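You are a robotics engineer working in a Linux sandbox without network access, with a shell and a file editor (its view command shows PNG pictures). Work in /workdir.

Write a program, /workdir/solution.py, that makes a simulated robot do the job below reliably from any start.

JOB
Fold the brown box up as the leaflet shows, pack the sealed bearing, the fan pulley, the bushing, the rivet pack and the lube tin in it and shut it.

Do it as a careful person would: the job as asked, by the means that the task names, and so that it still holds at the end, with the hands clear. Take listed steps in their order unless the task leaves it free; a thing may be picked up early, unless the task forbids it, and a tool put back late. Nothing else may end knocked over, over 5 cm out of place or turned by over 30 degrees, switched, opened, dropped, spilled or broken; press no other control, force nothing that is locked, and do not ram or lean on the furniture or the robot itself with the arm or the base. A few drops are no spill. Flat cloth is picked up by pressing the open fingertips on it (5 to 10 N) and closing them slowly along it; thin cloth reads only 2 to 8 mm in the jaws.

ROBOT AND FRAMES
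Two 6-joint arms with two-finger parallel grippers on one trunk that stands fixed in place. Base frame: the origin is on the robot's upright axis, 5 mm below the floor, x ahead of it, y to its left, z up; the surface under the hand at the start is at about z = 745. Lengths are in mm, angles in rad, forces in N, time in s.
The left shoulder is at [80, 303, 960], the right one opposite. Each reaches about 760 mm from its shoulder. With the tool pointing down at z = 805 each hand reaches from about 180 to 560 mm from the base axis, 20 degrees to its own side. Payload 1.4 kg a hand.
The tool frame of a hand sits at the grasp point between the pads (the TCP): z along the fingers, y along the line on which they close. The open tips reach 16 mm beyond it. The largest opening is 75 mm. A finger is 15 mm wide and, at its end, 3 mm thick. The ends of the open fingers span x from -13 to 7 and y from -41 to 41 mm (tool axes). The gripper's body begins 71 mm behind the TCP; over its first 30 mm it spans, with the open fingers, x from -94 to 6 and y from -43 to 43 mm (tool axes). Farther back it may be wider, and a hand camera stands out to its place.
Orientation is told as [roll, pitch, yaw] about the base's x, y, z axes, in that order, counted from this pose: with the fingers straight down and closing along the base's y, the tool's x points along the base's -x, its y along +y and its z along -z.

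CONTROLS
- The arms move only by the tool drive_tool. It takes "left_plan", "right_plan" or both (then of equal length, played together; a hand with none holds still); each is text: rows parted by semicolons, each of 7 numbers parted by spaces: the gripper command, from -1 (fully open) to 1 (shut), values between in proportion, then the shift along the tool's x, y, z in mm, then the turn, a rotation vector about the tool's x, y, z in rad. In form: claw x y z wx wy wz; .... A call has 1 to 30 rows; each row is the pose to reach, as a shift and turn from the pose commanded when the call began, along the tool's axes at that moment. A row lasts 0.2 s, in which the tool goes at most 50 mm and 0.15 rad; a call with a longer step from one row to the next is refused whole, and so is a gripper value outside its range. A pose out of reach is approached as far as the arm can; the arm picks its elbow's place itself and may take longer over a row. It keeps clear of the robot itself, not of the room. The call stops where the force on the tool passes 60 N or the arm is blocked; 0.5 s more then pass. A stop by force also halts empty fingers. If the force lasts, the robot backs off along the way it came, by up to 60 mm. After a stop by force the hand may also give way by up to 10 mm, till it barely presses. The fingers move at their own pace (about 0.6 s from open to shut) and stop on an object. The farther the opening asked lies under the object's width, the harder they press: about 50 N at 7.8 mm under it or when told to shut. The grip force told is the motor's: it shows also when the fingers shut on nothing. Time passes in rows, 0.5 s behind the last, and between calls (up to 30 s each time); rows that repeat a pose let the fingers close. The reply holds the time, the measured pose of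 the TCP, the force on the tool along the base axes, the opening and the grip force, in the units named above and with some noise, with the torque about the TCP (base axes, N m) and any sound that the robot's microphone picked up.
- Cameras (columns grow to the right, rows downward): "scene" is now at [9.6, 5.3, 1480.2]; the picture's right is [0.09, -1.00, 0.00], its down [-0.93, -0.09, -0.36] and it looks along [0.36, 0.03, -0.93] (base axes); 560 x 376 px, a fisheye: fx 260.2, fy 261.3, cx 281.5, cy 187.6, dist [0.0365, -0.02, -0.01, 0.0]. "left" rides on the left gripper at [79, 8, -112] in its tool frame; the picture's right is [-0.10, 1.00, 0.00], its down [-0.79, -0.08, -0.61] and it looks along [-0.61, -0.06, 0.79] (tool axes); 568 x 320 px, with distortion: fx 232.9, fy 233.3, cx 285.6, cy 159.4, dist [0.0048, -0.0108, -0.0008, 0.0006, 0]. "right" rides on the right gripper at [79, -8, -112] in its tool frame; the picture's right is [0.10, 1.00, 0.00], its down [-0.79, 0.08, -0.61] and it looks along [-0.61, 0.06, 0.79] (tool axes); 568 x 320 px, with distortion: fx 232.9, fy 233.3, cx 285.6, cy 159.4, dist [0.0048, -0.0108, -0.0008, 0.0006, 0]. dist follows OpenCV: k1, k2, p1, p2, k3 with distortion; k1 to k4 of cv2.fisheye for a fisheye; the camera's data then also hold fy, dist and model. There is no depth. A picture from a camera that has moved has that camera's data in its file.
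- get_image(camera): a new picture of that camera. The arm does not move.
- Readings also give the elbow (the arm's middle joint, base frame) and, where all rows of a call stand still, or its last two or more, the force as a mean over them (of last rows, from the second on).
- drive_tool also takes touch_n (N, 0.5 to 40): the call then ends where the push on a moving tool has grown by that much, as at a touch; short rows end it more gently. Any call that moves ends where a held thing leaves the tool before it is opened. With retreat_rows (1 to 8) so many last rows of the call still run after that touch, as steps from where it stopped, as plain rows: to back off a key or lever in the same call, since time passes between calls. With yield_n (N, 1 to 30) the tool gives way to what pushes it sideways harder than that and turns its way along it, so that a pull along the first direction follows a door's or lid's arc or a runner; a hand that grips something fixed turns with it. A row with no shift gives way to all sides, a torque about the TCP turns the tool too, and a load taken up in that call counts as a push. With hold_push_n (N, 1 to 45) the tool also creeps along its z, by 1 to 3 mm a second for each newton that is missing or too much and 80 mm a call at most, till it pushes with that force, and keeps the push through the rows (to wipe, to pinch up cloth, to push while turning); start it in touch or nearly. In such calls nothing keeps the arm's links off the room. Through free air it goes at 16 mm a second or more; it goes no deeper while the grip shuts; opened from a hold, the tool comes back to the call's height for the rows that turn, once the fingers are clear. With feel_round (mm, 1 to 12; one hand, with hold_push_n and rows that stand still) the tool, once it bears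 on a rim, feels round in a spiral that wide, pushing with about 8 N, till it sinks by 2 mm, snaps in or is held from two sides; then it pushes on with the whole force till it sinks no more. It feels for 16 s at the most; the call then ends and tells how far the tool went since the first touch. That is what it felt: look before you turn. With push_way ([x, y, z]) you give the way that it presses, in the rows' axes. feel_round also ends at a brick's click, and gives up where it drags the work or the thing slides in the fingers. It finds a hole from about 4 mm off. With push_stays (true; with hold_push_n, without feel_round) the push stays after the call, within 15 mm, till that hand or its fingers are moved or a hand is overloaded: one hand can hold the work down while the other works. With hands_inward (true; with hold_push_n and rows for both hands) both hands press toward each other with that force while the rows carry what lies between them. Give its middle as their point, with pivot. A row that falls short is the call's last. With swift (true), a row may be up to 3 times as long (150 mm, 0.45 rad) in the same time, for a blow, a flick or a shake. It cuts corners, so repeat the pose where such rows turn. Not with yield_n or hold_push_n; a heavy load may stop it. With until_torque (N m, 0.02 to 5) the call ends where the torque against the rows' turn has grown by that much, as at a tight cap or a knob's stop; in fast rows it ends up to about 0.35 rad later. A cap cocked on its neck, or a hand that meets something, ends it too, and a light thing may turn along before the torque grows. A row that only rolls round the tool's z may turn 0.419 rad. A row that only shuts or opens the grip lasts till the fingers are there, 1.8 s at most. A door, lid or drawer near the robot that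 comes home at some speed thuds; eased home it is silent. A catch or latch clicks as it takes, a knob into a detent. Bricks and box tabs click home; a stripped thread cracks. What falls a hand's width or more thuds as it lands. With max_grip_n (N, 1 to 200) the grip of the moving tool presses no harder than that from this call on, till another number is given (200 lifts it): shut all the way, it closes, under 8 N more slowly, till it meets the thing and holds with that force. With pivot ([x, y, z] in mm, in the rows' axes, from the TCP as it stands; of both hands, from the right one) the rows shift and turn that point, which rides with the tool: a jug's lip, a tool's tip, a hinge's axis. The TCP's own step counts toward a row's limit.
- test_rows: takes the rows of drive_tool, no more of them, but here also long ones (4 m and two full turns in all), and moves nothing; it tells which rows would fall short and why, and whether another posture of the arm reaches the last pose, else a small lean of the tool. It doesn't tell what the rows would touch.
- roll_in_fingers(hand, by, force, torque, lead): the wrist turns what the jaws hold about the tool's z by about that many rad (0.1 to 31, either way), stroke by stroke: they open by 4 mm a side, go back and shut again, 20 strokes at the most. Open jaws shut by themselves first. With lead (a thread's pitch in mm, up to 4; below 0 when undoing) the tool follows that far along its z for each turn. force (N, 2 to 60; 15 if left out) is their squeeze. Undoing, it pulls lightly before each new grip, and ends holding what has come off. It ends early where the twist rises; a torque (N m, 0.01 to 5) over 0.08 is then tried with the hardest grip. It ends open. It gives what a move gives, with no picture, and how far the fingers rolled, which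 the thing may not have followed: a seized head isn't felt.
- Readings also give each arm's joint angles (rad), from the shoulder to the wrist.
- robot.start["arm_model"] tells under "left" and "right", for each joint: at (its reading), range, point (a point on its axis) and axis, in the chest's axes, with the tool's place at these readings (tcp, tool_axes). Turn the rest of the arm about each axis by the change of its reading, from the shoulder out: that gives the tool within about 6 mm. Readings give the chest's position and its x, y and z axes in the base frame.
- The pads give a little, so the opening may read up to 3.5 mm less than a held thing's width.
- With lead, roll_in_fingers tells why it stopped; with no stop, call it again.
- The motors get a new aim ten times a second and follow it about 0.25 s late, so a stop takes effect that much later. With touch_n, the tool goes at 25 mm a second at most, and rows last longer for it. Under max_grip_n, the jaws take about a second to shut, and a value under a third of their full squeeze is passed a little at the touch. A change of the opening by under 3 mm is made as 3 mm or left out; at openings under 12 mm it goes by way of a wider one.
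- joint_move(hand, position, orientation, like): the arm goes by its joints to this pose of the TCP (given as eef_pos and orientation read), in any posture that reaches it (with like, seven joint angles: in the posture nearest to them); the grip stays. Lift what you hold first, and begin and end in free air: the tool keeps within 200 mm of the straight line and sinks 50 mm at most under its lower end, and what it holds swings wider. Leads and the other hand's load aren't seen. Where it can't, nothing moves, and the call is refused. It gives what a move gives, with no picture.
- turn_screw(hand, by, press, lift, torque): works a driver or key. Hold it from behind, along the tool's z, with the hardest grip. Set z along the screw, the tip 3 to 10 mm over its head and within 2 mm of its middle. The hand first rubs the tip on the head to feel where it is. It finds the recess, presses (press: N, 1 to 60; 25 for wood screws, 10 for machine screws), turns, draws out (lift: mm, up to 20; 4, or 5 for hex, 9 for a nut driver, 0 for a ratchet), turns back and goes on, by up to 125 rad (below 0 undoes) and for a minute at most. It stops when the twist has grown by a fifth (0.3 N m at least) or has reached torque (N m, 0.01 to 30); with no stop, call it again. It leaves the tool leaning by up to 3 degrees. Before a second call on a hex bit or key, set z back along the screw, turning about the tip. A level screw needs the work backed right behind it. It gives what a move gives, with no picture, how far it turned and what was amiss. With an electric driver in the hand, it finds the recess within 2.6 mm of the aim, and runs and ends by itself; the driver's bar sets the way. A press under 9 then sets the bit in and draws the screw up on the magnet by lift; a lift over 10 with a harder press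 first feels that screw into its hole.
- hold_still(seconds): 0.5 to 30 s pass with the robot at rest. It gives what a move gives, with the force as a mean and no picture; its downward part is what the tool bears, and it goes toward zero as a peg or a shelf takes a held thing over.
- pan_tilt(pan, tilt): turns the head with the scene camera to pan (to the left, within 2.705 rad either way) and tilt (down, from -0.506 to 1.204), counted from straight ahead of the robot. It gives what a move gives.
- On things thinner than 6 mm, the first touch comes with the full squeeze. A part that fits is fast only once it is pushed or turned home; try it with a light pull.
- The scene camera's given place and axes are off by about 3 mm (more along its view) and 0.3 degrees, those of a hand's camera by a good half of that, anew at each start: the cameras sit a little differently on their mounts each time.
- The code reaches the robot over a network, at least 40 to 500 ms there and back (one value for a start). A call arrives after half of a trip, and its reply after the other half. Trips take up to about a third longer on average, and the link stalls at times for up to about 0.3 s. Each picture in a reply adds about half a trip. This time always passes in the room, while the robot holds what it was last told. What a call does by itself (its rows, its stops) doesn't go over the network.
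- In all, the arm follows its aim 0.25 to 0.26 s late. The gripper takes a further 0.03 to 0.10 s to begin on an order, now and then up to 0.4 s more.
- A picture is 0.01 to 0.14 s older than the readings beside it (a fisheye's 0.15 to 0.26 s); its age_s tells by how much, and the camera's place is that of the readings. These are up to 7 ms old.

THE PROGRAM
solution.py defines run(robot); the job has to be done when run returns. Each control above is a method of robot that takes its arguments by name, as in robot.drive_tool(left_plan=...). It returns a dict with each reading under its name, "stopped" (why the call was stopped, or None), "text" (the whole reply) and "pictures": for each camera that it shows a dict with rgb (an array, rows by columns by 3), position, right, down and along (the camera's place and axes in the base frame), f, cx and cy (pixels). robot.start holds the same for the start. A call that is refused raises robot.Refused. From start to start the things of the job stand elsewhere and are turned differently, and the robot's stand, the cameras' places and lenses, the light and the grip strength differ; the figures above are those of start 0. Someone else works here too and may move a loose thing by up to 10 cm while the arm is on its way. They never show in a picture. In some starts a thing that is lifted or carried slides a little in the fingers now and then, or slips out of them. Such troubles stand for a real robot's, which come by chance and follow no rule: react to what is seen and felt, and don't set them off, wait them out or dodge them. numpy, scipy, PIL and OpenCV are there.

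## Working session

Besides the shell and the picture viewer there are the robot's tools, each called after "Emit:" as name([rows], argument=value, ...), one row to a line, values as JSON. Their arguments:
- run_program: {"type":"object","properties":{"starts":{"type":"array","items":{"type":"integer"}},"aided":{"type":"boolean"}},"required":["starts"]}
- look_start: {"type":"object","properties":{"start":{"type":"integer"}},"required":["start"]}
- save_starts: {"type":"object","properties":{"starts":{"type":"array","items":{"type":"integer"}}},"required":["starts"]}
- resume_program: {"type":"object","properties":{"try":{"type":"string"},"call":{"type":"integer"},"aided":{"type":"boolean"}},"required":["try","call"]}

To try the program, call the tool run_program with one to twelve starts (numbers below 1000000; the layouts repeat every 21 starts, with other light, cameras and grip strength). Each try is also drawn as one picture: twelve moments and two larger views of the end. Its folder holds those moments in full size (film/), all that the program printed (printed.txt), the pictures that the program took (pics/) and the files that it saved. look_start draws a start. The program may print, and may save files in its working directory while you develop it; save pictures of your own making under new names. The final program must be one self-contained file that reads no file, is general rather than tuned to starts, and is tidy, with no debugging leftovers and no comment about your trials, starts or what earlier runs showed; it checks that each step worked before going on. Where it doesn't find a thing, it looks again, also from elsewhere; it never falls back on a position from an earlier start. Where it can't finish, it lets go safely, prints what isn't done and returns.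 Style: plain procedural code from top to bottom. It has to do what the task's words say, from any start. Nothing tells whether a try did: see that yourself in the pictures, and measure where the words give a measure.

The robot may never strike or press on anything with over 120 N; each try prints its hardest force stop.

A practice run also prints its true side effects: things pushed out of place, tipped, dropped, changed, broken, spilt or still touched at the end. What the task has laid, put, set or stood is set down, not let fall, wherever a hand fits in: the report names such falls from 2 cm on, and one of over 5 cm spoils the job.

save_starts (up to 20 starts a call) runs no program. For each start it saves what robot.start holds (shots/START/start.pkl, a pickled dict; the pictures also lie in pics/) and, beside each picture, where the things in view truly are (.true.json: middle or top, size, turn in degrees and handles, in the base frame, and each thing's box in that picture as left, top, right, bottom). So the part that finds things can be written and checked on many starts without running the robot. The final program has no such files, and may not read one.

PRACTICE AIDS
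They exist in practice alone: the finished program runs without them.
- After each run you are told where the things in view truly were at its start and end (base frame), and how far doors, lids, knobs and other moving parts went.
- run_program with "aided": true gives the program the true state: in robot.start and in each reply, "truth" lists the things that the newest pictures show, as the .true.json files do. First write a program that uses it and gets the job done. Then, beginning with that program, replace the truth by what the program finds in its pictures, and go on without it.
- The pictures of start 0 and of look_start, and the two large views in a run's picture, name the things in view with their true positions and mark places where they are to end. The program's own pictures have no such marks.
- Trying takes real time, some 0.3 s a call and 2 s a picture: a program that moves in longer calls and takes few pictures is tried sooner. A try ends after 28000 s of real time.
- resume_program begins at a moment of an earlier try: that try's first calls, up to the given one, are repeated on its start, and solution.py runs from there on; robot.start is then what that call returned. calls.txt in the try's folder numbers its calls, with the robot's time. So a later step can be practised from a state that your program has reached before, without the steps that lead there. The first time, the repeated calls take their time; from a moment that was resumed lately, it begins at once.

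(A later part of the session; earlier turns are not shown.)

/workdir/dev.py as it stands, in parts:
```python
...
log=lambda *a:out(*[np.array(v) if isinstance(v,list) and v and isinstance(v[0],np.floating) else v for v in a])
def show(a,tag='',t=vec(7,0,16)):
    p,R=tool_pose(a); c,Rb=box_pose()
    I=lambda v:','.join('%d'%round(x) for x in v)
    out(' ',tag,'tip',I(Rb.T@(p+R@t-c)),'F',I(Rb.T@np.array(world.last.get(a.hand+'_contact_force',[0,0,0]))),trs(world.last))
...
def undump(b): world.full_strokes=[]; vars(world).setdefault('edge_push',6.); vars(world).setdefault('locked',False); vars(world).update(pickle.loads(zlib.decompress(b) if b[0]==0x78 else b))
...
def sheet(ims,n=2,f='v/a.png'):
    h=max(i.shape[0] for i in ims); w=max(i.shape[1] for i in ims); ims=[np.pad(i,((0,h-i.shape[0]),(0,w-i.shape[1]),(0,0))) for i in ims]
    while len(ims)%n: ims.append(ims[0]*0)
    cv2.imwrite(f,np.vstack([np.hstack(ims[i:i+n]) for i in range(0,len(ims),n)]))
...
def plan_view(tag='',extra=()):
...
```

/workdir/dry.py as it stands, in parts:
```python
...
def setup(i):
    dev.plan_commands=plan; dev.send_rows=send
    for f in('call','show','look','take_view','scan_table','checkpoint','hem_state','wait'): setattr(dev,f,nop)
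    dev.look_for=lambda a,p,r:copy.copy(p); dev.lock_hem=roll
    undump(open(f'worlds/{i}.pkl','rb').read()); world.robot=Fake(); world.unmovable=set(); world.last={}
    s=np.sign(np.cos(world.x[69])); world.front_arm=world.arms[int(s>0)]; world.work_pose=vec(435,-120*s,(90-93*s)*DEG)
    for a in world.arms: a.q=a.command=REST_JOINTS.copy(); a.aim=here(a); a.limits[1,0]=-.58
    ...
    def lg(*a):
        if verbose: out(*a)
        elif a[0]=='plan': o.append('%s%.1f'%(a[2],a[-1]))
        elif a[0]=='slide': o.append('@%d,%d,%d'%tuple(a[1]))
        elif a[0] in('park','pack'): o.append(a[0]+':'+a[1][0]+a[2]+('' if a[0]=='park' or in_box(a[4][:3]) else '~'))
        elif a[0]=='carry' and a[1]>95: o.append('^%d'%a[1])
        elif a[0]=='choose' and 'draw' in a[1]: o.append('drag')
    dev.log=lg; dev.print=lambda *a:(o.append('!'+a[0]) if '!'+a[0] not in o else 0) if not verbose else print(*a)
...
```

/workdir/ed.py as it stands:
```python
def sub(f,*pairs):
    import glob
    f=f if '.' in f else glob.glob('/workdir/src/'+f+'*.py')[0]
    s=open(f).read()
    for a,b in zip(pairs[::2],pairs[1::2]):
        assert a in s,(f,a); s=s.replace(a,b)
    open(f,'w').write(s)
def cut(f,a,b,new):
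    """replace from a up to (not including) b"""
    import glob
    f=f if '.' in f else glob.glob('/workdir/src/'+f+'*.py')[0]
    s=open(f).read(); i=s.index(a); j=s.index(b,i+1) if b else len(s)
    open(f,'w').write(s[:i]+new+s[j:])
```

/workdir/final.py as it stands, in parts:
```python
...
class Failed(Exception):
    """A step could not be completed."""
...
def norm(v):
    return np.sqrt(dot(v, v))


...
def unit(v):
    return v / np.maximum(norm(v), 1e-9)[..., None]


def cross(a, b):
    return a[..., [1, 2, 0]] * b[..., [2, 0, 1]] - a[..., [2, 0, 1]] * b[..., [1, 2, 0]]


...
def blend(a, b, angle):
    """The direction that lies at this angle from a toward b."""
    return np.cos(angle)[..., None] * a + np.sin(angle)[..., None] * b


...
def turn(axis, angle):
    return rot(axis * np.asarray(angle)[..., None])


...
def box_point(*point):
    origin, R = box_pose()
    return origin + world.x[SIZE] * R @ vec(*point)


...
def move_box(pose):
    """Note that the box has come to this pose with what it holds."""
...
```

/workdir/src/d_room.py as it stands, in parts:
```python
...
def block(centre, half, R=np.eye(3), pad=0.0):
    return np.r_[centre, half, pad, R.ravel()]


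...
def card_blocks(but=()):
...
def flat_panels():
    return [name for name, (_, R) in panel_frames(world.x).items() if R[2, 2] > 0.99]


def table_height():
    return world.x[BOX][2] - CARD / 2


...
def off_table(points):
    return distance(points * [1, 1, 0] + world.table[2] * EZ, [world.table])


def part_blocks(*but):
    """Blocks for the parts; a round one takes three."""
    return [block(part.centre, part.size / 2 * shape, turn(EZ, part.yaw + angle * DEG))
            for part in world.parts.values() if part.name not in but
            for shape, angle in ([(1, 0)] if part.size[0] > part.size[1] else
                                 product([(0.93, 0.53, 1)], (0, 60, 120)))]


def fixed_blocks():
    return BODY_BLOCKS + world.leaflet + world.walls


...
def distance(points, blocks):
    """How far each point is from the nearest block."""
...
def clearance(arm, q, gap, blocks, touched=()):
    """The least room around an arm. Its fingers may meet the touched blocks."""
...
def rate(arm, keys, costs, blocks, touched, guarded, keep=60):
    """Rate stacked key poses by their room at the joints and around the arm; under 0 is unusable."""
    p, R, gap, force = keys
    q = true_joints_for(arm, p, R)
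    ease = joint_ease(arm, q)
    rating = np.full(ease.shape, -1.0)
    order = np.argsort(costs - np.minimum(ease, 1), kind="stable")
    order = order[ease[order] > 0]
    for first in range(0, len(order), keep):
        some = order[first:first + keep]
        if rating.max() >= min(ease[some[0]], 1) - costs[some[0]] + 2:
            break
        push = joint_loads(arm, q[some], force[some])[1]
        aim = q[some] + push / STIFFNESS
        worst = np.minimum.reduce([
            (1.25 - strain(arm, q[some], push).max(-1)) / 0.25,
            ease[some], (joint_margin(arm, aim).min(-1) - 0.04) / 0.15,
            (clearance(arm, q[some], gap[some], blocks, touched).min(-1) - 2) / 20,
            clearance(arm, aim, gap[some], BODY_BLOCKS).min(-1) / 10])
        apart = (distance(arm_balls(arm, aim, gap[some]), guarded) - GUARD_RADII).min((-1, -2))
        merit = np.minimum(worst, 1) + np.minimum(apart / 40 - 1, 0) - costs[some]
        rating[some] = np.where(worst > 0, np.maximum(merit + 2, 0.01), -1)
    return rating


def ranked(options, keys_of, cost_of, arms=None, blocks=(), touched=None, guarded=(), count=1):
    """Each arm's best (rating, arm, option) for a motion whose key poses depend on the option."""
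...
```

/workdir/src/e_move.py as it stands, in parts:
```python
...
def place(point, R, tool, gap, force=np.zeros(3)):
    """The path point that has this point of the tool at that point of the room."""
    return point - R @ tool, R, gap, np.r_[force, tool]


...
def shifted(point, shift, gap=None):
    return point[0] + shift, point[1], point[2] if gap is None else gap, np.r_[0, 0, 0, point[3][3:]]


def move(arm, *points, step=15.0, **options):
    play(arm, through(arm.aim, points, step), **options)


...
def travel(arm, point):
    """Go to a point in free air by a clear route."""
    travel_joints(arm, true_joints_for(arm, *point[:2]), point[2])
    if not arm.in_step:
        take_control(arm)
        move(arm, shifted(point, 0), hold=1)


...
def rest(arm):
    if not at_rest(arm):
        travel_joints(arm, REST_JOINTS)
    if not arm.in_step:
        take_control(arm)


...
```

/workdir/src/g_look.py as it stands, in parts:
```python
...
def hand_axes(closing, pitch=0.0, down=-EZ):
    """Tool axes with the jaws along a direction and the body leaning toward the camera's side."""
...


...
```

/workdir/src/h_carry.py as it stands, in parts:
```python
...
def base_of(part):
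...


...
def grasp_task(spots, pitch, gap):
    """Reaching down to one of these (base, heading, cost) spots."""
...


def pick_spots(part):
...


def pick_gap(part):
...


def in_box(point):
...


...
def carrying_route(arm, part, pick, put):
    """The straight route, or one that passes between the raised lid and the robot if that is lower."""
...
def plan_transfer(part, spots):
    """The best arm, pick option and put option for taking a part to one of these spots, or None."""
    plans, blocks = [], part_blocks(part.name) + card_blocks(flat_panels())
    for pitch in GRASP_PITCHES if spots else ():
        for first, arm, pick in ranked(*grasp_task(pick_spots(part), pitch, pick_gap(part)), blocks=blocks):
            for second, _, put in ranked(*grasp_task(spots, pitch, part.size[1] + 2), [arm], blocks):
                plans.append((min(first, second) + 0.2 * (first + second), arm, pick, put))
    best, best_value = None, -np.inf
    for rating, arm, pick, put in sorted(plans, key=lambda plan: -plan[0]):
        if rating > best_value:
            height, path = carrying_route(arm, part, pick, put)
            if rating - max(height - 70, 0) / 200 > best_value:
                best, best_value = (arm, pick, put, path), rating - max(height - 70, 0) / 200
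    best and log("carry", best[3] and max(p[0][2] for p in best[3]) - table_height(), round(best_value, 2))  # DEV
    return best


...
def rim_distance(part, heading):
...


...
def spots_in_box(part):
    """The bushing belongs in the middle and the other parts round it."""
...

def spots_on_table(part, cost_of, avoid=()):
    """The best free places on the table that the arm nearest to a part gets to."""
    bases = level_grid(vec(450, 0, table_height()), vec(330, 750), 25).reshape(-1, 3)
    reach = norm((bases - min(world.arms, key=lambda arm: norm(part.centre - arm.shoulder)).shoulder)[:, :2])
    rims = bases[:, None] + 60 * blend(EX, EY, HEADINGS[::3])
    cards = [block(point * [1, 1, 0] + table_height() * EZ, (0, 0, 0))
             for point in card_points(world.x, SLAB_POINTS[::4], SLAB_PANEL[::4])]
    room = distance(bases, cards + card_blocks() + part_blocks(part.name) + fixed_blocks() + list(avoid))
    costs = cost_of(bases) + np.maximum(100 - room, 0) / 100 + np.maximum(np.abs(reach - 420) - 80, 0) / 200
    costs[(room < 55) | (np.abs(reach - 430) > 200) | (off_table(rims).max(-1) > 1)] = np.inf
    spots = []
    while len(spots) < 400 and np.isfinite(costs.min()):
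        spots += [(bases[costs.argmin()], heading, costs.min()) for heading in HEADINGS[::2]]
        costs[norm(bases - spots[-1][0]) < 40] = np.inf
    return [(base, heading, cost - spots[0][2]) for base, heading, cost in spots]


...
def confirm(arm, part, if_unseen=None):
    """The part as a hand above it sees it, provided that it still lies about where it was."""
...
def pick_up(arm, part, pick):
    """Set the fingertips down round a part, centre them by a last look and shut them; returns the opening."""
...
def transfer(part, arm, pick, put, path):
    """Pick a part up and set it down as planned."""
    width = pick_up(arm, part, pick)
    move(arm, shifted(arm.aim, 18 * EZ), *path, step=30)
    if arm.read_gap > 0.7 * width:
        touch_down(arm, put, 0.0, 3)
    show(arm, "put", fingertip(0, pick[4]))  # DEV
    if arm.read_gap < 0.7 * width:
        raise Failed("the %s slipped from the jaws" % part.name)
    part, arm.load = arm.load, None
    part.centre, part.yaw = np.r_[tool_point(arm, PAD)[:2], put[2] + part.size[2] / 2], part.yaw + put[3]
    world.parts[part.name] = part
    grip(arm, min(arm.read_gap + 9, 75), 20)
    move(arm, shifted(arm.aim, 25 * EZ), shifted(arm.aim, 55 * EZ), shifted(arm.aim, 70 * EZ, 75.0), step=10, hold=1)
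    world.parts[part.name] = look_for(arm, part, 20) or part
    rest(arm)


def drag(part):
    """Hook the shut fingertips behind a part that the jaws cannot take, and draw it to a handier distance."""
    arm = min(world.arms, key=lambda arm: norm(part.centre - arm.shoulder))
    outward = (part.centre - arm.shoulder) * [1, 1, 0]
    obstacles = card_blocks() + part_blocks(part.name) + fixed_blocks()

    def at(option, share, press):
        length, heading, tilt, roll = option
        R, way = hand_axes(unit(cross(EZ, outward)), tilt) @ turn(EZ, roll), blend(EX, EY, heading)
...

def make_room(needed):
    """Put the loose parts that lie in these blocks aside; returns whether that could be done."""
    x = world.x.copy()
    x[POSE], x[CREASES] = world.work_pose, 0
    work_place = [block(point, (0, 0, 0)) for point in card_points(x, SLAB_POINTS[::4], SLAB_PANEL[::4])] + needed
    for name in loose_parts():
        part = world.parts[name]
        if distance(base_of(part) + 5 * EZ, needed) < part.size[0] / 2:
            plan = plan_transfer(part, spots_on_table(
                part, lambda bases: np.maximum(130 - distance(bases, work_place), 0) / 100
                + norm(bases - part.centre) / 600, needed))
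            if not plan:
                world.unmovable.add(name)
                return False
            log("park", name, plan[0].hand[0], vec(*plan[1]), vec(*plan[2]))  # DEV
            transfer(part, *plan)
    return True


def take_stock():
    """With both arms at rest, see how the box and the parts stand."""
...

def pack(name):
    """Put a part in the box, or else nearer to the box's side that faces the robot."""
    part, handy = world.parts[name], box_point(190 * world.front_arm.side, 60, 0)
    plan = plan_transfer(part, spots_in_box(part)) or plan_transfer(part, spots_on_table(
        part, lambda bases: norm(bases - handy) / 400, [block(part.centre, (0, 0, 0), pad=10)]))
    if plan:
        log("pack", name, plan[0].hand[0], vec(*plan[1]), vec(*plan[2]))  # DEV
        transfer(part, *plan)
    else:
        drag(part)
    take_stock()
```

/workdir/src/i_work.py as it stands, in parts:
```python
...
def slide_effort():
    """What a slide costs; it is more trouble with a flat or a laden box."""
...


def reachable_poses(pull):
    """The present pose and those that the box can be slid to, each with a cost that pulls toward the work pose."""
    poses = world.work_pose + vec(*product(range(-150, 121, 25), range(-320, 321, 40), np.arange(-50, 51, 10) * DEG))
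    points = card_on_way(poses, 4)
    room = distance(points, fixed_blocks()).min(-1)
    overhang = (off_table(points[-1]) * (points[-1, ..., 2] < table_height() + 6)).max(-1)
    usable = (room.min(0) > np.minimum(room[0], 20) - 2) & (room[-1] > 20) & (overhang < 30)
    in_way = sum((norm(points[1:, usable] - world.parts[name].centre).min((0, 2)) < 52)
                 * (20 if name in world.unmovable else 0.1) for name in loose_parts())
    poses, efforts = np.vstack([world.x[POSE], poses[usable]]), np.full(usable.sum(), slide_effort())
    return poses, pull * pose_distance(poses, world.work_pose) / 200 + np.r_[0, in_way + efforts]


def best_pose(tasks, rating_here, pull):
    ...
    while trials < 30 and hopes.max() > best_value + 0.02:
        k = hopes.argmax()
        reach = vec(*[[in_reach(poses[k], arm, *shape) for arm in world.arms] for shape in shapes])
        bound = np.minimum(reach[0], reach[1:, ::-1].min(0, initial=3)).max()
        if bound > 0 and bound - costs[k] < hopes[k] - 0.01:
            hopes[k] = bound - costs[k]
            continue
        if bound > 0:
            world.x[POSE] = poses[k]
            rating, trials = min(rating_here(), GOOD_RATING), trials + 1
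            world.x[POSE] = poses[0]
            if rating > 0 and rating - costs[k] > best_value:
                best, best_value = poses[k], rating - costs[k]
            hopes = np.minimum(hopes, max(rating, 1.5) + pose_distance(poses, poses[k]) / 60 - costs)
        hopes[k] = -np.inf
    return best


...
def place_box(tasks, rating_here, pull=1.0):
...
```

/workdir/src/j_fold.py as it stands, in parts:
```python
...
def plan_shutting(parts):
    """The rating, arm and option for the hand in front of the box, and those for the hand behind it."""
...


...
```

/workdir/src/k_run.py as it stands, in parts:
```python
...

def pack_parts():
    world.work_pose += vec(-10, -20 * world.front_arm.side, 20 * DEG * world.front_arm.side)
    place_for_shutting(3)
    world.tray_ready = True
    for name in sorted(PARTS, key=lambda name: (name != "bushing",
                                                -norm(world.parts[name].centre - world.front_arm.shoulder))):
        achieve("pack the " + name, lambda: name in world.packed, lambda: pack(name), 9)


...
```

```bash
cd /workdir && cat > t1.py <<'E'
from ed import *
sub('d_room','''    return distance(points * [1, 1, 0] + world.table[2] * EZ, [world.table])
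''','''    """How far these points are beyond the table's edge; negative if they are over the table."""
    return (np.abs((points - world.table[:3]) @ world.table[7:].reshape(3, 3)) - world.table[3:6])[..., :2].max(-1)
''','''            clearance(arm, aim, gap[some], BODY_BLOCKS).min(-1) / 10])''',
'''            clearance(arm, aim, gap[some], BODY_BLOCKS).min(-1) / 10,
            np.where(force[some, :, 2] < -10, -off_table(p[some]) / 30 - 0.7, 1).min(-1)])''')
sub('i_work','''    overhang = (off_table(points[-1]) * (points[-1, ..., 2] < table_height() + 6)).max(-1)
    usable = (room.min(0) > np.minimum(room[0], 20) - 2) & (room[-1] > 20) & (overhang < 30)
''','''    overhang = (off_table(points[-1]) * (points[-1, ..., 2] < table_height() + 6)).max(-1)
    steady = np.maximum(off_table(points[-1].mean(-2)), off_table(poses) + 30) < -70
    usable = (room.min(0) > np.minimum(room[0], 20) - 2) & (room[-1] > 20) & steady
''','''    poses, efforts = np.vstack([world.x[POSE], poses[usable]]), np.full(usable.sum(), slide_effort())
''','''    poses, efforts = np.vstack([world.x[POSE], poses[usable]]), slide_effort() + np.maximum(overhang[usable] - 30, 0) / 150
''')
E
python t1.py; sed -n 1,140p src/f_see.py
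```

```text
# ---------------------------------------------------------------- cameras

# Corners of a finger (y counted from its pad) and of the gripper's body, in the tool frame.
FINGER_CORNERS = vec((7, 0, 16), (7, 3.5, 16), (-7, 0, 16), (-7, 3.5, 16), (-57, 0, -32), (-57, 19, -32),
                     (7, 13, -15), (7, 0, -60), (7, 29, -60), (-90, 0, -62), (-90, 30, -62))
TIP_CORNERS = vec((5.4, 0.6, 16), (5.4, 3, 16), (-5, 0.6, 16), (6.5, 0.6, -4), (6.5, 8, -4), (-25, 0.6, -4))
BODY_CORNERS = vec(*product((6, -94), (-44, 44), (-69, -100)))
VIEW_SPREAD = vec(0.4, 0.4, 0.4, 1e-3, 1e-3, 1e-3)      # what the model misses of a single view


def camera_axes(picture):
    return Rotation.from_matrix(np.array([picture[k] for k in ("right", "down", "along")]).T).as_matrix()


def make_view(picture, arm=None):
    """A picture with what is needed to read it: the camera's joints, and where the robot is in the way."""
    colour = cv2.GaussianBlur(picture["rgb"].astype(np.float32), (0, 0), 0.6) + 4
    view = SimpleNamespace(
        picture=picture, arm=arm, colour=colour, position=np.array(picture["position"]),
        axes=camera_axes(picture), gripper=np.zeros(colour.shape[:2], np.float32),
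        warmth=(colour[..., 0] - colour[..., 2]) / (colour[..., 0] + colour[..., 2]))
    if arm:
        R = view.axes @ arm.camera[1].T
        view.q = solve_joints(arm, view.position - R @ arm.camera[0], R)
        view.torque = joint_loads(arm, view.q)[0] + STIFFNESS * (arm.command - view.q)
        view.gap = arm.read_gap
        finger = FINGER_CORNERS + EY * view.gap / 2
        for corners in (finger, finger * [1, -1, 1], BODY_CORNERS):
            pixels = lens(picture, (corners - arm.camera[0]) @ arm.camera[1])
            cv2.fillConvexPoly(view.gripper, cv2.convexHull(np.int32(pixels)), 1)
        view.gripper = cv2.dilate(view.gripper, np.ones((11, 11)))
    arms = [ball for item in world.arms if item is not arm for ball in arm_blocks(item, margin=7)]
    view.hidden = np.maximum(view.gripper, covered(view, arms + [PLINTH]))
    view.over_table = (covered(view, [world.table]) > view.hidden) & (covered(view, world.leaflet) == 0)
    bare, camera = view.warmth[view.over_table & (covered(view, card_blocks()) == 0)], arm or world
    if len(bare) > 3000:
        camera.table_warmth = np.median(bare[bare < np.percentile(bare, 10) + 0.08])
    view.warmth -= camera.table_warmth
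    return view


def card_votes(warmth):
    """1 for the card's colour and -1 for the table's, from how much warmer than the table it is."""
    return np.clip((warmth - 0.15) / 0.08, -1, 1)


def covered(view, blocks):
    """The pixels whose rays meet any of these blocks."""
    picture, (height, width) = view.picture, view.warmth.shape
    pixels = np.stack(np.meshgrid(np.arange(1.5, width, 4), np.arange(1.5, height, 4)), -1)
    flat = (pixels - [picture["cx"], picture["cy"]]) / [picture["f"], picture["fy"]]
    angles = np.linspace(0, 1.4, 50)
    angle = np.interp(norm(flat), (lens(picture, blend(EZ, EX, angles))[:, 0] - picture["cx"]) / picture["f"], angles)
    origin, R = camera_pose(view, world.x)
    rays = blend(R[:, 2], unit(flat) @ R[:, :2].T, angle)
    met = np.zeros(angle.shape, bool)
    for item in blocks:
        offset, axes = item[:3] - origin, item[7:].reshape(3, 3)
        if item[3:6].any():
            local = rays @ axes + 1e-9
            middle, half = offset @ axes / local, (item[3:6] + item[6]) / np.abs(local)
            met |= np.maximum((middle - half).max(-1), 0) < (middle + half).min(-1)
        else:
            met |= rays @ offset > np.sqrt(max(offset @ offset - item[6] ** 2, 0))
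    return np.float32(cv2.resize(np.float32(met), (width, height)) > 0.5)


def take_view(arm=None):
    name = arm.hand if arm else "scene"
    world.robot.note = snapshot()  # DEV
    return make_view(call("get_image", camera=name)["pictures"][name], arm)


def lens(picture, local):
    """Pixels of points given in a camera's axes."""
    k = picture["dist"]
    if picture["model"] == "fisheye":
        radius = np.maximum(norm(local[..., :2]), 1e-9)
        angle = np.arctan2(radius, local[..., 2])
        flat = local[..., :2] * (angle * np.polyval([*k[::-1], 1], angle ** 2) / radius)[..., None]
    else:
        flat = local[..., :2] / np.maximum(local[..., 2], 0.05 * norm(local))[..., None]
        square, skew = np.minimum(dot(flat, flat), 2.5)[..., None], vec(k[3], k[2])
        flat = flat * (np.polyval([k[4], k[1], k[0], 1], square) + 2 * dot(flat, skew)[..., None]) \
            + square * skew
    return flat * [picture["f"], picture["fy"]] + [picture["cx"], picture["cy"]]


def camera_pose(view, x, error=np.zeros(6)):
    """A camera's true place and axes."""
    if view.arm:
        cal = x[..., view.arm.cal]
        p, R, _ = true_chain(view.arm, view.q + joint_error(cal, view.torque), cal)
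        p, R, error = p + R @ view.arm.camera[0], R @ view.arm.camera[1], error + cal[..., MOUNT]
    else:
        p, R, error = view.position, view.axes, error + x[..., HEAD]
    return p + apply(R, error[..., :3]), R @ rot(error[..., 3:])


def project(view, points, pose=None):
    p, R = pose or camera_pose(view, world.x)
    return lens(view.picture, (points - p[..., None, :]) @ R)


def sample(image, pixels, outside=0.0):
    """Image values at pixel places of any shape."""
    flat = np.float32(pixels).reshape(-1, 2)
    rows = np.resize(flat, (len(flat) // 4096 + 1, 4096, 2))
    values = cv2.remap(image, rows, None, cv2.INTER_LINEAR, borderValue=[outside] * 3)
    return values.reshape(-1, *image.shape[2:])[:len(flat)].reshape(pixels.shape[:-1] + image.shape[2:])


# ---------------------------------------------------------------- following the card

def edge_points():
    """Points along the outlines of all panels: place, outward direction and panel number."""
    found = []
    for item in PANELS.values():
        for a, b in zip(item.outline, np.roll(item.outline, -1, 0)):
            count = int((norm(b - a) - 3) / 5)
            for t in (np.arange(count) - (count - 1) / 2) * 5:
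                point = (a + b) / 2 + t * unit(b - a)
                on_tab = point[1] < -192 and 36 < abs(point[0]) < 77
                if not on_tab:
                    found.append(np.r_[point, cross(unit(b - a), EZ), item.index])
    found = np.array(found)
    return found[:, :3], found[:, 3:6], found[:, 6].astype(int)


EDGE_POINTS, EDGE_OUTWARD, EDGE_PANEL = edge_points()


def card_points(x, points, panels):
    frames = list(panel_frames(x).values())
    shift, R = np.stack([f[0] for f in frames], -2), np.stack([f[1] for f in frames], -3)
    return shift[..., panels, :] + x[..., SIZE, None, None] * apply(R[..., panels, :, :], points)


def first_panel(origin, points, x):
    """The number of the panel that the ray through each point meets first, or -1."""
```

```bash
cd /workdir && export OMP_NUM_THREADS=1 OPENBLAS_NUM_THREADS=1 && cat > t1.py <<'E'
from dry import *
setup(13); a=plan_view(13); undump(open('worlds/13_fold_lid.pkl','rb').read())
print({n:p.centre.round() for n,p in world.parts.items()}, world.table[:6], len(world.walls))
p=world.parts['fan pulley']; print(norm((p.centre-world.arms[1].shoulder)[:2]), distance(p.centre,world.walls), distance(p.centre,world.leaflet))
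sheet([a,plan_view(13)],2)
E
python t1.py; python dry.py 10; cat dry_?.txt | tail -n +3
```

```text
{'fan pulley': array([691., -50., 754.]), 'rivet pack': array([336., 585., 756.]), 'lube tin': array([485., 499., 756.]), 'sealed bearing': array([ 475., -425.,  754.]), 'bushing': array([ 625., -375.,  754.])} [582.2 161.6 745.5 364.  624.    0.1] 2
678.6639963929131 402.3171838268298 48.433919664850926
10 r0.6 r0.5 r1.0 r1.0 @510,-320,6 r0.6 r1.0 @410,-360,-13 r0.7 r1.0 | r1.0 @435,-160,-32 @410,-240,-3 r0.5 r0.5 | @385,-320,-32 r0.5 @335,-280,-32 r0.5 l0.4 @385,-240,-32 l-0.1 @460,-160,-3 l-0.1 | pack:br drag drag pack:rr drag !pack the lube tin: there is no room to move the lube tin EXC Failed('could not pack the lube tin')  calls 368 cpu 166
2 l1.0 @385,-80,-3 r0.8 r0.5 r1.0 r0.5 l0.8 l0.4 r0.4 | r0.7 r0.6 r0.7 | @435,-120,-3 l0.9 @410,-80,-3 l0.7 l1.0 l0.5 l-0.1 | @425,-100,-23 pack:br ^120 pack:rl ^120 pack:ll drag pack:fr pack:sr | | calls 396 cpu 134
12 r0.4 @410,-120,-3 park:fr park:br r0.6 r1.0 r1.0 r0.4 l0.8 l0.1 r0.4 | r1.0 r0.7 r0.7 | l0.8 l0.5 l1.0 l0.4 l-0.1 | @425,-100,-23 pack:br ^120 pack:rl ^121 pack:ll pack:sr pack:fr | | calls 405 cpu 97
13 l1.0 @410,-120,-3 park:sr park:br r0.6 r1.0 r1.0 r0.4 l0.8 l0.1 r0.4 | r1.0 r0.7 r0.7 | l0.8 l0.5 l1.0 l0.3 l-0.1 | @425,-100,-23 pack:br ^121 pack:rl ^121 pack:ll drag !pack the fan pulley: no arm has room to draw the fan pulley nearer EXC Failed('could not pack the fan pulley')  calls 367 cpu 101
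14 r1.0 r0.4 @410,-120,-3 park:br r1.0 r1.0 r0.4 l0.8 l0.1 r0.4 | r1.0 r0.7 r0.7 | l0.8 l0.5 l1.0 l0.3 l-0.1 | @425,-100,-23 pack:br ^121 pack:rl ^121 pack:ll pack:sr pack:fr | | calls 392 cpu 144
```

View /workdir/v/a.png

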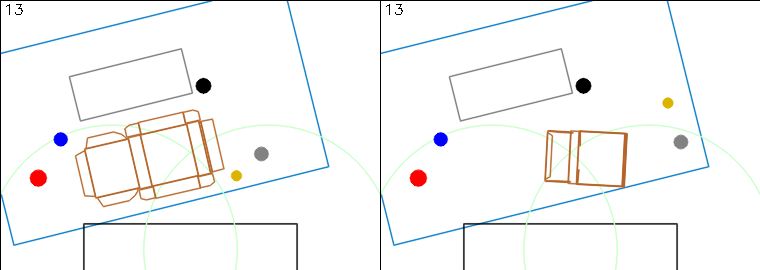

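```bash
cd /workdir && export OMP_NUM_THREADS=1 OPENBLAS_NUM_THREADS=1 && cat > t1.py <<'E'
from dry import *
setup(10); undump(open('worlds/10_fold_lid.pkl','rb').read())
print({n:p.centre.round() for n,p in world.parts.items()})
sheet([plan_view(10)],1)
world.tray_ready=True
print([p[0] for p in plan_shutting([])])
for n,part in world.parts.items():
  blocks=part_blocks(part.name) + card_blocks(flat_panels())
  for pitch in GRASP_PITCHES:
    for first, arm, pick in ranked(*grasp_task(pick_spots(part), pitch, pick_gap(part)), blocks=blocks):
        r=ranked(*grasp_task(spots_in_box(part), pitch, part.size[1] + 2), [arm], blocks)
        print(n,arm.hand,round(pitch/DEG),round(first-2,2),[(round(s-2,2),carrying_route(arm,part,pick,put)[0]) for s,_,put in r],end=' | ')
  print()
part=world.parts['lube tin']; handy=box_point(190 * world.front_arm.side, 60, 0); print(handy)
print({tuple(s[0][:2]) for s in spots_on_table(part, lambda bases: norm(bases - handy) / 400, [block(part.centre, (0, 0, 0), pad=10)])})
E
python t1.py
```

```text
{'sealed bearing': array([ 453., -648.,  756.]), 'fan pulley': array([ 167., -566.,  756.]), 'bushing': array([ 132., -488.,  756.]), 'rivet pack': array([ 706., -101.,  758.]), 'lube tin': array([604.,  75., 758.])}
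[np.float64(2.9872664625997167), np.float64(2.781833843500709)]
sealed bearing right -33 0.55 [(np.float64(0.13), np.float64(68.0))] | sealed bearing right -22 0.45 [(np.float64(0.34), np.float64(68.0))] | sealed bearing right -10 0.24 [(np.float64(0.66), np.float64(68.0))] | sealed bearing right 15 0.51 [(np.float64(0.68), np.float64(68.0))] | sealed bearing right 25 0.93 [(np.float64(0.79), np.float64(68.0))] | sealed bearing right 34 0.85 [(np.float64(0.42), np.float64(68.0))] | sealed bearing right 42 0.78 [(np.float64(0.04), np.float64(68.0))] | 
fan pulley right -33 0.56 [(np.float64(-0.0), np.float64(68.0))] | fan pulley right -22 0.66 [(np.float64(0.22), np.float64(68.0))] | fan pulley right -10 0.76 [(np.float64(0.66), np.float64(68.0))] | fan pulley right 5 0.89 [(np.float64(0.61), np.float64(68.0))] | fan pulley right 15 0.98 [(np.float64(0.57), np.float64(68.0))] | fan pulley right 25 0.93 [(np.float64(0.79), np.float64(68.0))] | fan pulley right 34 0.85 [(np.float64(0.42), np.float64(68.0))] | fan pulley right 42 0.78 [(np.float64(0.01), np.float64(100.0))] | 
bushing right -33 0.26 [] | bushing right -22 0.35 [(np.float64(-0.18), np.float64(68.0))] | bushing right -10 0.13 [(np.float64(0.62), np.float64(68.0))] | bushing right 5 0.05 [(np.float64(0.89), np.float64(68.0))] | 


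[273.4 -90.1 749. ]
{(np.float64(300.0), np.float64(-275.0)), (np.float64(625.0), np.float64(150.0))}
```

View /workdir/v/a.png

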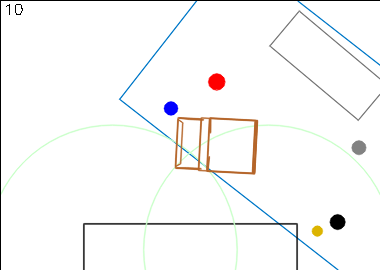

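```bash
cd /workdir && export OMP_NUM_THREADS=1 OPENBLAS_NUM_THREADS=1 && cat > t1.py <<'E'
from ed import *
cut('h_carry','def drag(part):','def make_room','''def hook_point(part, arm, option, share, press):
    """The shut fingertips stand behind a part that they have drawn by this share of the option's length."""
    length, heading, tilt, roll = option
    R = hand_axes(unit(cross(EZ, part.centre - arm.shoulder)), tilt) @ turn(EZ, roll)
    behind = rim_distance(part, heading) + 12 + 8 * np.cos(tilt)
    return place(base_of(part) + (share * length - behind) * blend(EX, EY, heading) + 5 * EZ, R,
                 vec(0, 0, 16) - np.sign(R[2]) * [6, 3, 0], 0.0, -press * EZ)


def awkwardness(arm, points):
    """How far these points are from the distance at which an arm works best."""
    return np.abs(norm((points - arm.shoulder)[..., :2]) - 425)


def plan_drag(part):
    """The arm and the option for drawing a part to a handier distance, or None."""
    arm, obstacles = nearest_arm(part), card_blocks() + part_blocks(part.name) + fixed_blocks()

    def keys(*option):
        return [shifted(hook_point(part, arm, option, 0, 0), 55 * EZ)] \\
            + [hook_point(part, arm, option, share, 3) for share in (0, 1)]

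    def cost(length, heading, tilt, roll):
        gain = awkwardness(arm, part.centre) - awkwardness(arm, part.centre + length * blend(EX, EY, heading))
        return (120 - gain) / 200 + abs(tilt) / 2 + abs(roll) / 8

    options = []
    for length, heading in product((45, 80, 120), HEADINGS):
        way = base_of(part) + np.linspace(15, length - 10, 5)[:, None] * blend(EX, EY, heading)
        if cost(length, heading, 0, 0) < 0.5 and distance(way, obstacles).min() > part.size[0] / 2 + 10 \\
                and off_table(way[-1]) < -50 and not in_box(part.centre):
            options += product([length], [heading], vec(-20, 10, 30, 42, 50, 57, 64, 70) * DEG,
                               vec(-100, -75, -45, 0, 45, 75, 100) * DEG)
    found = options and ranked(options, keys, cost, [arm], part_blocks(part.name))
    return found[0][1:] if found else None


def drag(part, arm, option):
    """Hook a part that the jaws cannot take, and draw it along as planned."""
    travel(arm, shifted(hook_point(part, arm, option, 0, 0), 55 * EZ))
    part = confirm(arm, part, part)
    above, down, end, eased = (hook_point(part, arm, option, *stage) for stage in ((0, 0), (0, 6), (1, 4), (0.9, 0)))
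    move(arm, above, down, step=7, hold=1, max_grip_n=20)
    show(arm, "hook", arm.aim[3][3:])  # DEV
    move(arm, end, eased, shifted(eased, 55 * EZ), step=7)
    part.centre = part.centre + (option[0] - 12) * blend(EX, EY, option[1])
    rest(arm)


''')
cut('h_carry','def pack(name):',None,'''def plan_packing(part):
    """How to put a part in the box, or else to bring it nearer to that: an action and its plan, which may be None."""
    arm, handy = world.front_arm, box_point(190 * world.front_arm.side, 60, 0)
    limit = min(awkwardness(arm, part.centre) - 20, 110)
    plan = plan_transfer(part, spots_in_box(part)) or plan_transfer(part, spots_on_table(
        part, lambda bases: np.where(awkwardness(arm, bases) < max(limit, 50), norm(bases - handy) / 400, np.inf),
        [block(part.centre, (0, 0, 0), pad=10)]))
    return (transfer, plan) if plan else (drag, plan_drag(part))


''')
sub('h_carry','''    reach = norm((bases - min(world.arms, key=lambda arm: norm(part.centre - arm.shoulder)).shoulder)[:, :2])
    rims = bases[:, None] + 60 * blend(EX, EY, HEADINGS[::3])
''','''    awkward = awkwardness(nearest_arm(part), bases)
''','np.maximum(np.abs(reach - 420) - 80, 0)','np.maximum(awkward - 80, 0)',
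'(np.abs(reach - 430) > 200) | (off_table(rims).max(-1) > 1)','(awkward > 200) | (off_table(bases) > -60)',
'''def awkwardness(arm, points):
    """How far these points are from the distance at which an arm works best."""
    return np.abs(norm((points - arm.shoulder)[..., :2]) - 425)


''','','def spots_on_table(','''def nearest_arm(part):
    return min(world.arms, key=lambda arm: norm(part.centre - arm.shoulder))


def awkwardness(arm, points):
    """How far these points are from the distance at which an arm works best."""
    return np.abs(norm((points - arm.shoulder)[..., :2]) - 425)


def spots_on_table(''',
'''    best and log("carry", best[3] and max(p[0][2] for p in best[3]) - table_height(), round(best_value, 2))  # DEV
''','',
'''    width = pick_up(arm, part, pick)
''','''    log("carry", max(p[0][2] for p in path) - table_height())  # DEV
    width = pick_up(arm, part, pick)
''')
sub('i_work','''            world.x[POSE] = poses[k]
''','''            move_box(poses[k])
''','''            world.x[POSE] = poses[0]
''','''            move_box(poses[0])
''')
sub('k_run','def pack_parts():','''def pack(name):
    """Take a part one move toward its place in the box, which is slid aside if it stands in the way."""
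    if not plan_packing(world.parts[name])[1]:
        middle = [(box_point(0, 0, CARD / 2), heading, 0) for heading in HEADINGS]
        place_box([grasp_task(middle, 15 * DEG, 60)], lambda: GOOD_RATING * bool(plan_packing(world.parts[name])[1]))
    action, plan = plan_packing(world.parts[name])
    if not plan:
        raise Failed("no hand gets at the " + name)
    log("pack", name, plan[0].hand[0], *[vec(*o) for o in plan[1:3]]) if action is transfer else log("drag", name, plan[0].hand[0], vec(*plan[1]))  # DEV
    action(world.parts[name], *plan)
    take_stock()


def pack_parts():''')
sub('dry.py',"elif a[0]=='choose' and 'draw' in a[1]: o.append('drag')","elif a[0]=='drag': o.append('drag:'+a[1][0]+a[2])")
E
python t1.py; python dry.py -p 10 13;  cat dry_?.txt | grep -v "^[012] \|^1[234] "
```

```text
10 pack:br drag:rr drag:rr pack:rr drag:ll @425,-220,-23 pack:ll ^121 pack:sr pack:fr | | calls 101 cpu 18
13 @425,-100,-23 pack:br pack:rl ^121 pack:ll ^121 drag:fr @425,-140,-3 drag:fr pack:fr ^121 pack:sr | | calls 104 cpu 36
3 r0.8 @385,-80,-3 park:fr park:br r0.8 r0.5 r1.0 r0.5 l0.8 l0.4 r0.4 | r1.0 r0.7 r0.7 | @435,-120,-3 l0.9 @410,-80,-3 l0.7 l1.0 l0.5 l-0.1 | @425,-100,-23 pack:br ^121 pack:ll drag ^121 pack:rl pack:sr pack:fr | | calls 422 cpu 132
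4 r1.0 r0.9 @435,80,173 park:rl l0.7 l1.0 r0.4 l0.2 @460,80,183 l0.7 r0.8 | l1.0 l0.7 @435,80,192 l0.7 | @435,120,173 r0.9 r1.0 r1.0 @435,80,183 r0.6 r-0.1 | @450,100,203 ^121 pack:br ^121 pack:fr ^121 pack:sr !pack the lube tin: no arm has room to draw the lube tin nearer EXC Failed('could not pack the lube tin')  calls 378 cpu 92
5 l0.8 @410,-120,6 park:br r0.4 r1.0 r1.0 @410,-40,-3 r0.7 l0.8 l0.4 l0.4 | r1.0 r0.8 @435,-120,-3 r0.7 | l0.9 @410,-80,-3 l0.7 l1.0 l0.5 l-0.1 | @425,-100,-23 pack:br ^121 pack:ll ^121 pack:rl pack:fr pack:sr | | calls 415 cpu 95
15 r0.9 @385,-80,-13 park:ll r0.6 @410,-80,-3 r0.6 r1.0 r0.5 l0.8 l0.3 l0.2 | r1.0 r0.8 r0.7 | l0.7 l0.7 l1.0 l0.5 l-0.1 | @400,-100,-23 pack:br ^121 pack:ll ^120 pack:rl pack:sr pack:fr | | calls 399 cpu 98
16 l0.4 @385,80,6 park:rl park:ll l0.9 @410,-40,6 r1.0 r0.7 @435,-40,-3 r0.7 l0.8 l0.4 l0.3 | r1.0 r0.7 @435,-120,-3 r0.7 | l0.9 @460,-120,6 l0.6 l1.0 @435,-80,-3 l0.6 l-0.1 | @450,-100,-23 pack:br ^121 pack:rl ^121 pack:ll pack:sr pack:fr | | calls 438 cpu 86
17 r0.8 @410,-120,-13 park:rl r0.9 @435,-120,-3 r1.0 r1.0 r0.3 l0.7 @460,-240,6 r0.5 @385,-120,-13 r0.7 | r0.9 r0.7 r0.7 | l0.8 @410,-80,-3 l0.7 l1.0 l0.5 @435,-120,-3 l-0.2 | @425,-100,-23 pack:br ^121 pack:rl !pack the lube tin: no arm has room to draw the lube tin nearer EXC Failed('could not pack the lube tin')  calls 370 cpu 123
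```

```bash
cd /workdir && export OMP_NUM_THREADS=1 OPENBLAS_NUM_THREADS=1 && python dry.py -p 4 17; sleep 200; cat dry_?.txt | grep -v "^[0-5] \|^1[2-7] "
```

```text
4 @450,100,203 pack:br ^121 pack:fr ^121 pack:sr ^121 @425,20,193 drag:ll pack:ll pack:rl | | calls 101 cpu 24
17 @425,-100,-23 pack:br pack:rl ^121 @425,-140,-43 drag:ll drag:ll pack:ll ^220 pack:fr pack:sr | @425,-100,-23 | calls 111 cpu 39
6 r0.4 @410,-120,-3 park:fr r0.6 r1.0 r1.0 r0.4 l0.8 l0.1 r0.4 | r1.0 r0.7 r0.7 | l0.8 l0.5 l1.0 l0.4 l-0.1 | @425,-100,-23 pack:br ^121 pack:ll ^121 pack:rl pack:sr pack:fr | | calls 392 cpu 117
8 r0.9 @410,-120,-3 park:ll r0.6 r1.0 r1.0 r0.4 l0.8 l0.1 r0.4 | r1.0 r0.7 r0.7 | l0.8 l0.5 l0.5 park:rl l0.4 l-0.1 | @425,-100,-23 pack:br ^121 pack:rl ^121 pack:ll pack:sr pack:fr | | calls 404 cpu 114
9 l0.9 @410,80,17 park:rl l0.9 @435,-120,6 park:sr r1.0 r0.7 @460,-80,-3 r0.7 l0.8 @410,-40,6 l0.7 l0.4 | r1.0 r0.7 @435,-120,-3 r0.6 | l0.9 @460,-120,6 l0.6 l1.0 @435,-80,-3 l0.6 l-0.1 | @450,-100,-23 !pack the bushing: no arm has room to draw the bushing nearer EXC Failed('could not pack the bushing')  calls 362 cpu 86
18 r0.8 @435,-120,-3 r0.9 r1.0 r1.0 r0.3 l0.7 @385,-80,6 l0.7 r0.4 | @435,-120,-3 r0.9 r0.7 r0.7 | l0.9 @410,-80,-3 l0.7 l0.6 l0.5 l-0.3 | @425,-100,-23 pack:br ^121 pack:ll ^121 pack:rl pack:sr pack:fr | | calls 400 cpu 129
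19 r1.0 r0.9 @435,-120,-3 park:ll r1.0 r1.0 r0.3 l0.7 @460,-200,6 r0.4 @385,-120,-13 r0.7 | r0.9 r0.7 r0.7 | l0.8 @410,-80,-3 l0.7 l1.0 l0.5 l-0.1 | @425,-100,-23 pack:br drag drag ^121 pack:rl ^121 pack:ll pack:sr pack:fr | | calls 421 cpu 107
20 r1.0 @410,-120,-3 r0.6 r1.0 r1.0 r0.4 l0.8 l0.1 r0.4 | r1.0 r0.7 r0.7 | l0.8 l0.5 l1.0 l0.4 l-0.1 | @425,-100,-23 pack:br drag ^171 pack:ll drag ^121 pack:rl pack:sr pack:fr | | calls 385 cpu 94
```

```bash
cd /workdir && cat src/e_move.py
```

```text
# ---------------------------------------------------------------- motion

REST_JOINTS = vec(-0.15, -0.45, 2.25, 1.25, np.pi / 2, 0)


def call(name, **arguments):
    reply = getattr(world.robot, name)(**arguments)
    if "left_eef_pos" in reply:
        for arm in world.arms:
            read_arm(arm, reply)
    world.clicks += str(reply.get("heard")).count("click")
    world.last = reply  # DEV
    note_truth(reply)  # DEV
    [log("HEARD", line) for line in reply["text"].split("\n") if re.search("sound|hear|click|thud", line)]  # DEV
    return reply


def friction_lead(arm, load, way):
    """How far the command has to run ahead for each joint to move the given way."""
    learnt = np.where(way > 0, arm.extra[0], arm.extra[1])
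    return way * (FRICTION + LOAD_FRICTION * np.abs(load)) + learnt


def plan_commands(arm, joints, gaps, forces):
    """Joint commands that allow for friction, sag and the force to be exerted."""
    weight, push = joint_loads(arm, joints, forces)
    push = push / np.maximum(strain(arm, joints, push), 1)[:, None]
    at, way, run, ways = true_joints(arm), arm.way, np.zeros(6), []
    for q, rising in zip(joints, np.diff(norm(push), prepend=np.inf) > 0.5):
        moving = np.abs(q - at) > 0.0015
        run = np.where(moving, np.where(np.sign(q - at) == way, run, 0) + np.abs(q - at), run)
        way = np.where(moving, np.sign(q - at), 0 if rising else way)
        at = np.where(moving, q, at)
        ways.append(way)
    lead = friction_lead(arm, weight + push, np.array(ways)) + push / STIFFNESS
    read = joints - joint_error(world.x[arm.cal], weight + STIFFNESS * lead)
    low = np.maximum(arm.limits[:, 0] + 0.01, [-3, -3, FOREARM_BEND + 0.1, -3, 0, -3])
    commands = np.c_[np.clip(read + lead, low, arm.limits[:, 1] - 0.01), gaps]
    return SimpleNamespace(commands=commands, way=way, run=run, read=read[-1])


def send_rows(arms, commands, **options):
    """Play joint commands (rows by arms by 7) in one call; returns how many of them were played."""
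    plans = {}
    for k, arm in enumerate(arms):
        (p0, R0), (p, R) = chain(arm, arm.command)[:2], chain(arm, commands[:, k, :6])[:2]
        rows = np.c_[np.clip(1 - commands[:, k, 6] / 37.5, -1, 1), (p - p0) @ R0, rotvec(R0.T @ R)]
        plans[arm.hand + "_plan"] = ";".join(" ".join("%.5f" % v for v in row) for row in rows)
    reply = call("drive_tool", **plans, **options)
    why = reply["stopped"] or " ".join(reply[key] for key in reply if "out of reach" in key)
    row = re.search(r"row (\d+)", why)
    played = min(int(row[1]), len(commands)) if row else len(commands)
    for k, arm in enumerate(arms):
        arm.command, arm.gap = commands[played - 1, k, :6], commands[played - 1, k, 6]
        arm.in_step &= not why
    why and log("CUT", why)  # DEV
    if reply["stopped"] or re.search(r"short by \d\d", why):
        recover(arms, reply["stopped"])
    return played if reply["stopped"] else len(commands)


def wait(seconds):
    stopped = call("hold_still", seconds=seconds)["stopped"]
    if stopped:
        recover(world.arms, stopped)


def recover(arms, stopped):
    """Take up the commands again after a call was cut short; only the loss of a touch is harmless."""
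    harmful = stopped and ("left the tool" not in stopped or any(arm.load for arm in arms))
    reply = call("hold_still", seconds=1)
    for arm in world.arms if harmful else arms:
        recover_command(arm, reply)
    if harmful:
        raise Failed("a move was cut short: " + stopped)


def recover_command(arm, reply):
    """After a stop, work out the pose that the robot now aims at from the force that it reads."""
    p, _, points, axes = chain(arm, arm.q)
    torque = 1e-3 * cross(axes, p - points) @ reply[arm.hand + "_contact_force"] \
        + axes @ reply[arm.hand + "_wrist_torque"]
    arm.command, arm.in_step = arm.q - torque / STIFFNESS, False
    arm.aim = here(arm)


def send_commands(arms, commands, **options):
    """Play joint commands, with as many rows between them and in as many calls as it takes."""
    while len(commands):
        knots = np.concatenate([[[np.r_[arm.command, arm.gap] for arm in arms]], commands])
        size = np.abs(np.diff(knots[..., :6], axis=0)).max((1, 2)) / 0.2
        for k, arm in enumerate(arms):
            p, R = chain(arm, knots[:, k, :6])[:2]
            size = np.maximum.reduce([size, norm(np.diff(p, axis=0)) / 47,
                                      norm(rotvec(inverse(R[:-1]) @ R[1:])) / 0.142])
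        rows = np.concatenate([np.linspace(a, b, int(s) + 2)[1:] for a, b, s in zip(knots, knots[1:], size)])
        commands = rows[send_rows(arms, rows[:30], **options):]


def play_joints(tracks, hold=0, free=False, **options):
    """Follow (arm, joints, gaps, forces) tracks together. Free moves also teach the joint friction."""
    arms = [track[0] for track in tracks]
    plans = [plan_commands(*track) for track in tracks]
    rows = np.arange(max(len(plan.commands) for plan in plans) + hold)
    send_commands(arms, np.stack([plan.commands.take(rows, 0, mode="clip") for plan in plans], 1), **options)
    for arm, plan in zip(arms, plans):
        arm.way = plan.way
        if free and arm.in_step:
            change = 0.4 * np.clip(plan.read - arm.q, -0.02, 0.02) * (plan.run > 0.03)
            arm.extra = arm.extra + [change * (plan.way > 0), change * (plan.way < 0)]


def track(arm, path):
    p, R, gaps, forces = (values[0] for values in stack([path]))
    joints = true_joints_for(arm, p, R)
    if joint_margin(arm, joints).min() < -0.2:
        raise Failed("a pose is out of the %s arm's reach" % arm.hand)
    return arm, joints, gaps, forces


def play(arm, path, **options):
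    """Follow a path of (position, axes, gap, force) points, one every 0.2 s."""
    play_joints([track(arm, path)], **options)
    arm.aim = path[-1]


def place(point, R, tool, gap, force=np.zeros(3)):
    """The path point that has this point of the tool at that point of the room."""
    return point - R @ tool, R, gap, np.r_[force, tool]


def between(start, end, count):
    turning = rotvec(end[1] @ start[1].T)
    shares = np.arange(1, count + 1) / count
    gaps = start[2] + (end[2] - start[2]) * shares
    gaps *= (gaps > 12) | (end[2] > 0)                  # the jaws skip small orders, so they are shut in one step
    return [(start[0] + (end[0] - start[0]) * t, rot(turning * t) @ start[1], gap, start[3] + (end[3] - start[3]) * t)
            for t, gap in zip(shares, gaps)]


def through(start, points, step):
    """A path from a start (left out) through the points, in steps of about this length."""
    path = [start]
    for end in points:
        last = path[-1]
        size = max(norm(end[0] - last[0]), 80 * norm(rotvec(end[1] @ last[1].T))) / step
        path += between(last, end, int(max(size, norm(end[3][:3] - last[3][:3]) / 9)) + 1)
    return path[1:]


def here(arm):
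    return (*tool_pose(arm), arm.gap, NO_FORCE)


def shifted(point, shift, gap=None):
    return point[0] + shift, point[1], point[2] if gap is None else gap, np.r_[0, 0, 0, point[3][3:]]


def move(arm, *points, step=15.0, **options):
    play(arm, through(arm.aim, points, step), **options)


def grip(arm, gap, force):
    """Work the fingers alone; returns the opening that they come to."""
    rows = np.array([[np.r_[arm.command, gap]]] * 5)
    rows[0, 0, 5] -= 0.008 * (arm.way[5] or 1)          # a row that moves does not wait for the jaws
    send_rows([arm], rows, max_grip_n=force)
    arm.aim = (*arm.aim[:2], gap, arm.aim[3])
    return arm.read_gap


def joint_line(knots, step):
    return np.concatenate([np.linspace(a, b, int(np.abs(b - a).max() / step) + 2)[1:]
                           for a, b in zip(knots, knots[1:])])


def find_route(arm, start, goal, gap, blocks):
    """Joint-space corners of a clear route; near its ends it may pass as close as they lie."""
    ends = np.array([start, goal])
    room, tips = clearance(arm, ends, gap, blocks), true_chain(arm, ends)[0]

    def clear(a, b):
        q = joint_line([a, b], 0.04)
        away = norm(true_chain(arm, q)[0][:, None] - tips)
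        wanted = np.minimum((np.minimum(room, 12) - 4 + 0.2 * away).min(1), 25)
        return (clearance(arm, q, gap, blocks) > wanted).all()

    if clear(start, goal):
        return [start, goal]
    lifts = [np.zeros(6), vec(0, -0.2, 0.05, 0.1, 0, 0), vec(0, -0.45, 0.15, 0.15, 0, 0)]
    firsts, lasts = ([q for q in (np.clip(end + lift, *(arm.limits + [0.15, -0.15]).T) for lift in lifts)
                      if clear(end, q)] for end in ends)
    random = np.random.default_rng(0)
    for spread in (0, 0.2, 0.4, 0.7):
        vias = start + (goal - start) * random.uniform(0.2, 0.8, (60, 1)) \
            + spread * (random.normal(size=(60, 6)) - [0, 1.2, 0, 0, 0, 0])
        vias = vias[(joint_margin(arm, vias) > 0.1) & (clearance(arm, vias, gap, blocks) > 30)]
        middles = [[q] for q in sorted(vias, key=lambda q: norm(q - ends).sum())[:12]] if spread else [[]]
        for middle, first, last in product(middles, firsts, lasts):
            knots = [first] + middle + [last]
            if all(clear(a, b) for a, b in zip(knots, knots[1:])):
                return [start] + knots + [goal]
    raise Failed("the %s arm has no clear route" % arm.hand)


def travel_joints(arm, goal, gap=None):
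    gap = arm.gap if gap is None else gap
    route = find_route(arm, true_joints(arm), goal, max(gap, arm.read_gap), everything_but(arm))
    joints = joint_line(route, 0.01)
    p, R = true_chain(arm, joints)[:2]
    steps = np.maximum.reduce([norm(np.diff(p, axis=0)) / 40, np.abs(np.diff(joints, axis=0)).max(1) / 0.16,
                               norm(np.diff(R, axis=0).reshape(-1, 9)) / 0.17])
    rows = np.r_[np.nonzero(np.diff(np.floor(np.r_[0, np.cumsum(steps)] + 0.5)))[0], -1]
    play_joints([(arm, joints[rows], np.full(len(rows), gap), NO_FORCE)], hold=1, free=True)
    arm.aim = (p[-1], R[-1], gap, NO_FORCE)


def travel(arm, point):
    """Go to a point in free air by a clear route."""
    travel_joints(arm, true_joints_for(arm, *point[:2]), point[2])
    if not arm.in_step:
        take_control(arm)
        move(arm, shifted(point, 0), hold=1)


def at_rest(arm):
    return np.abs(true_joints(arm) - REST_JOINTS).max() < 0.15


def rest(arm):
    if not at_rest(arm):
        travel_joints(arm, REST_JOINTS)
    if not arm.in_step:
        take_control(arm)


def take_control(arm):
    """Make the robot's own idea of the commanded pose known, by commanding the present one."""
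    p, R = arm.read_p + 5 * EZ, arm.read_R
    call("joint_move", hand=arm.hand, position=p.tolist(), like=np.insert(arm.q, 2, 0).tolist(),
         orientation=Rotation.from_matrix(R @ TOOL_DOWN).as_euler("xyz").tolist())
    arm.command, arm.in_step = solve_joints(arm, p, R), True
    arm.aim = here(arm)
```

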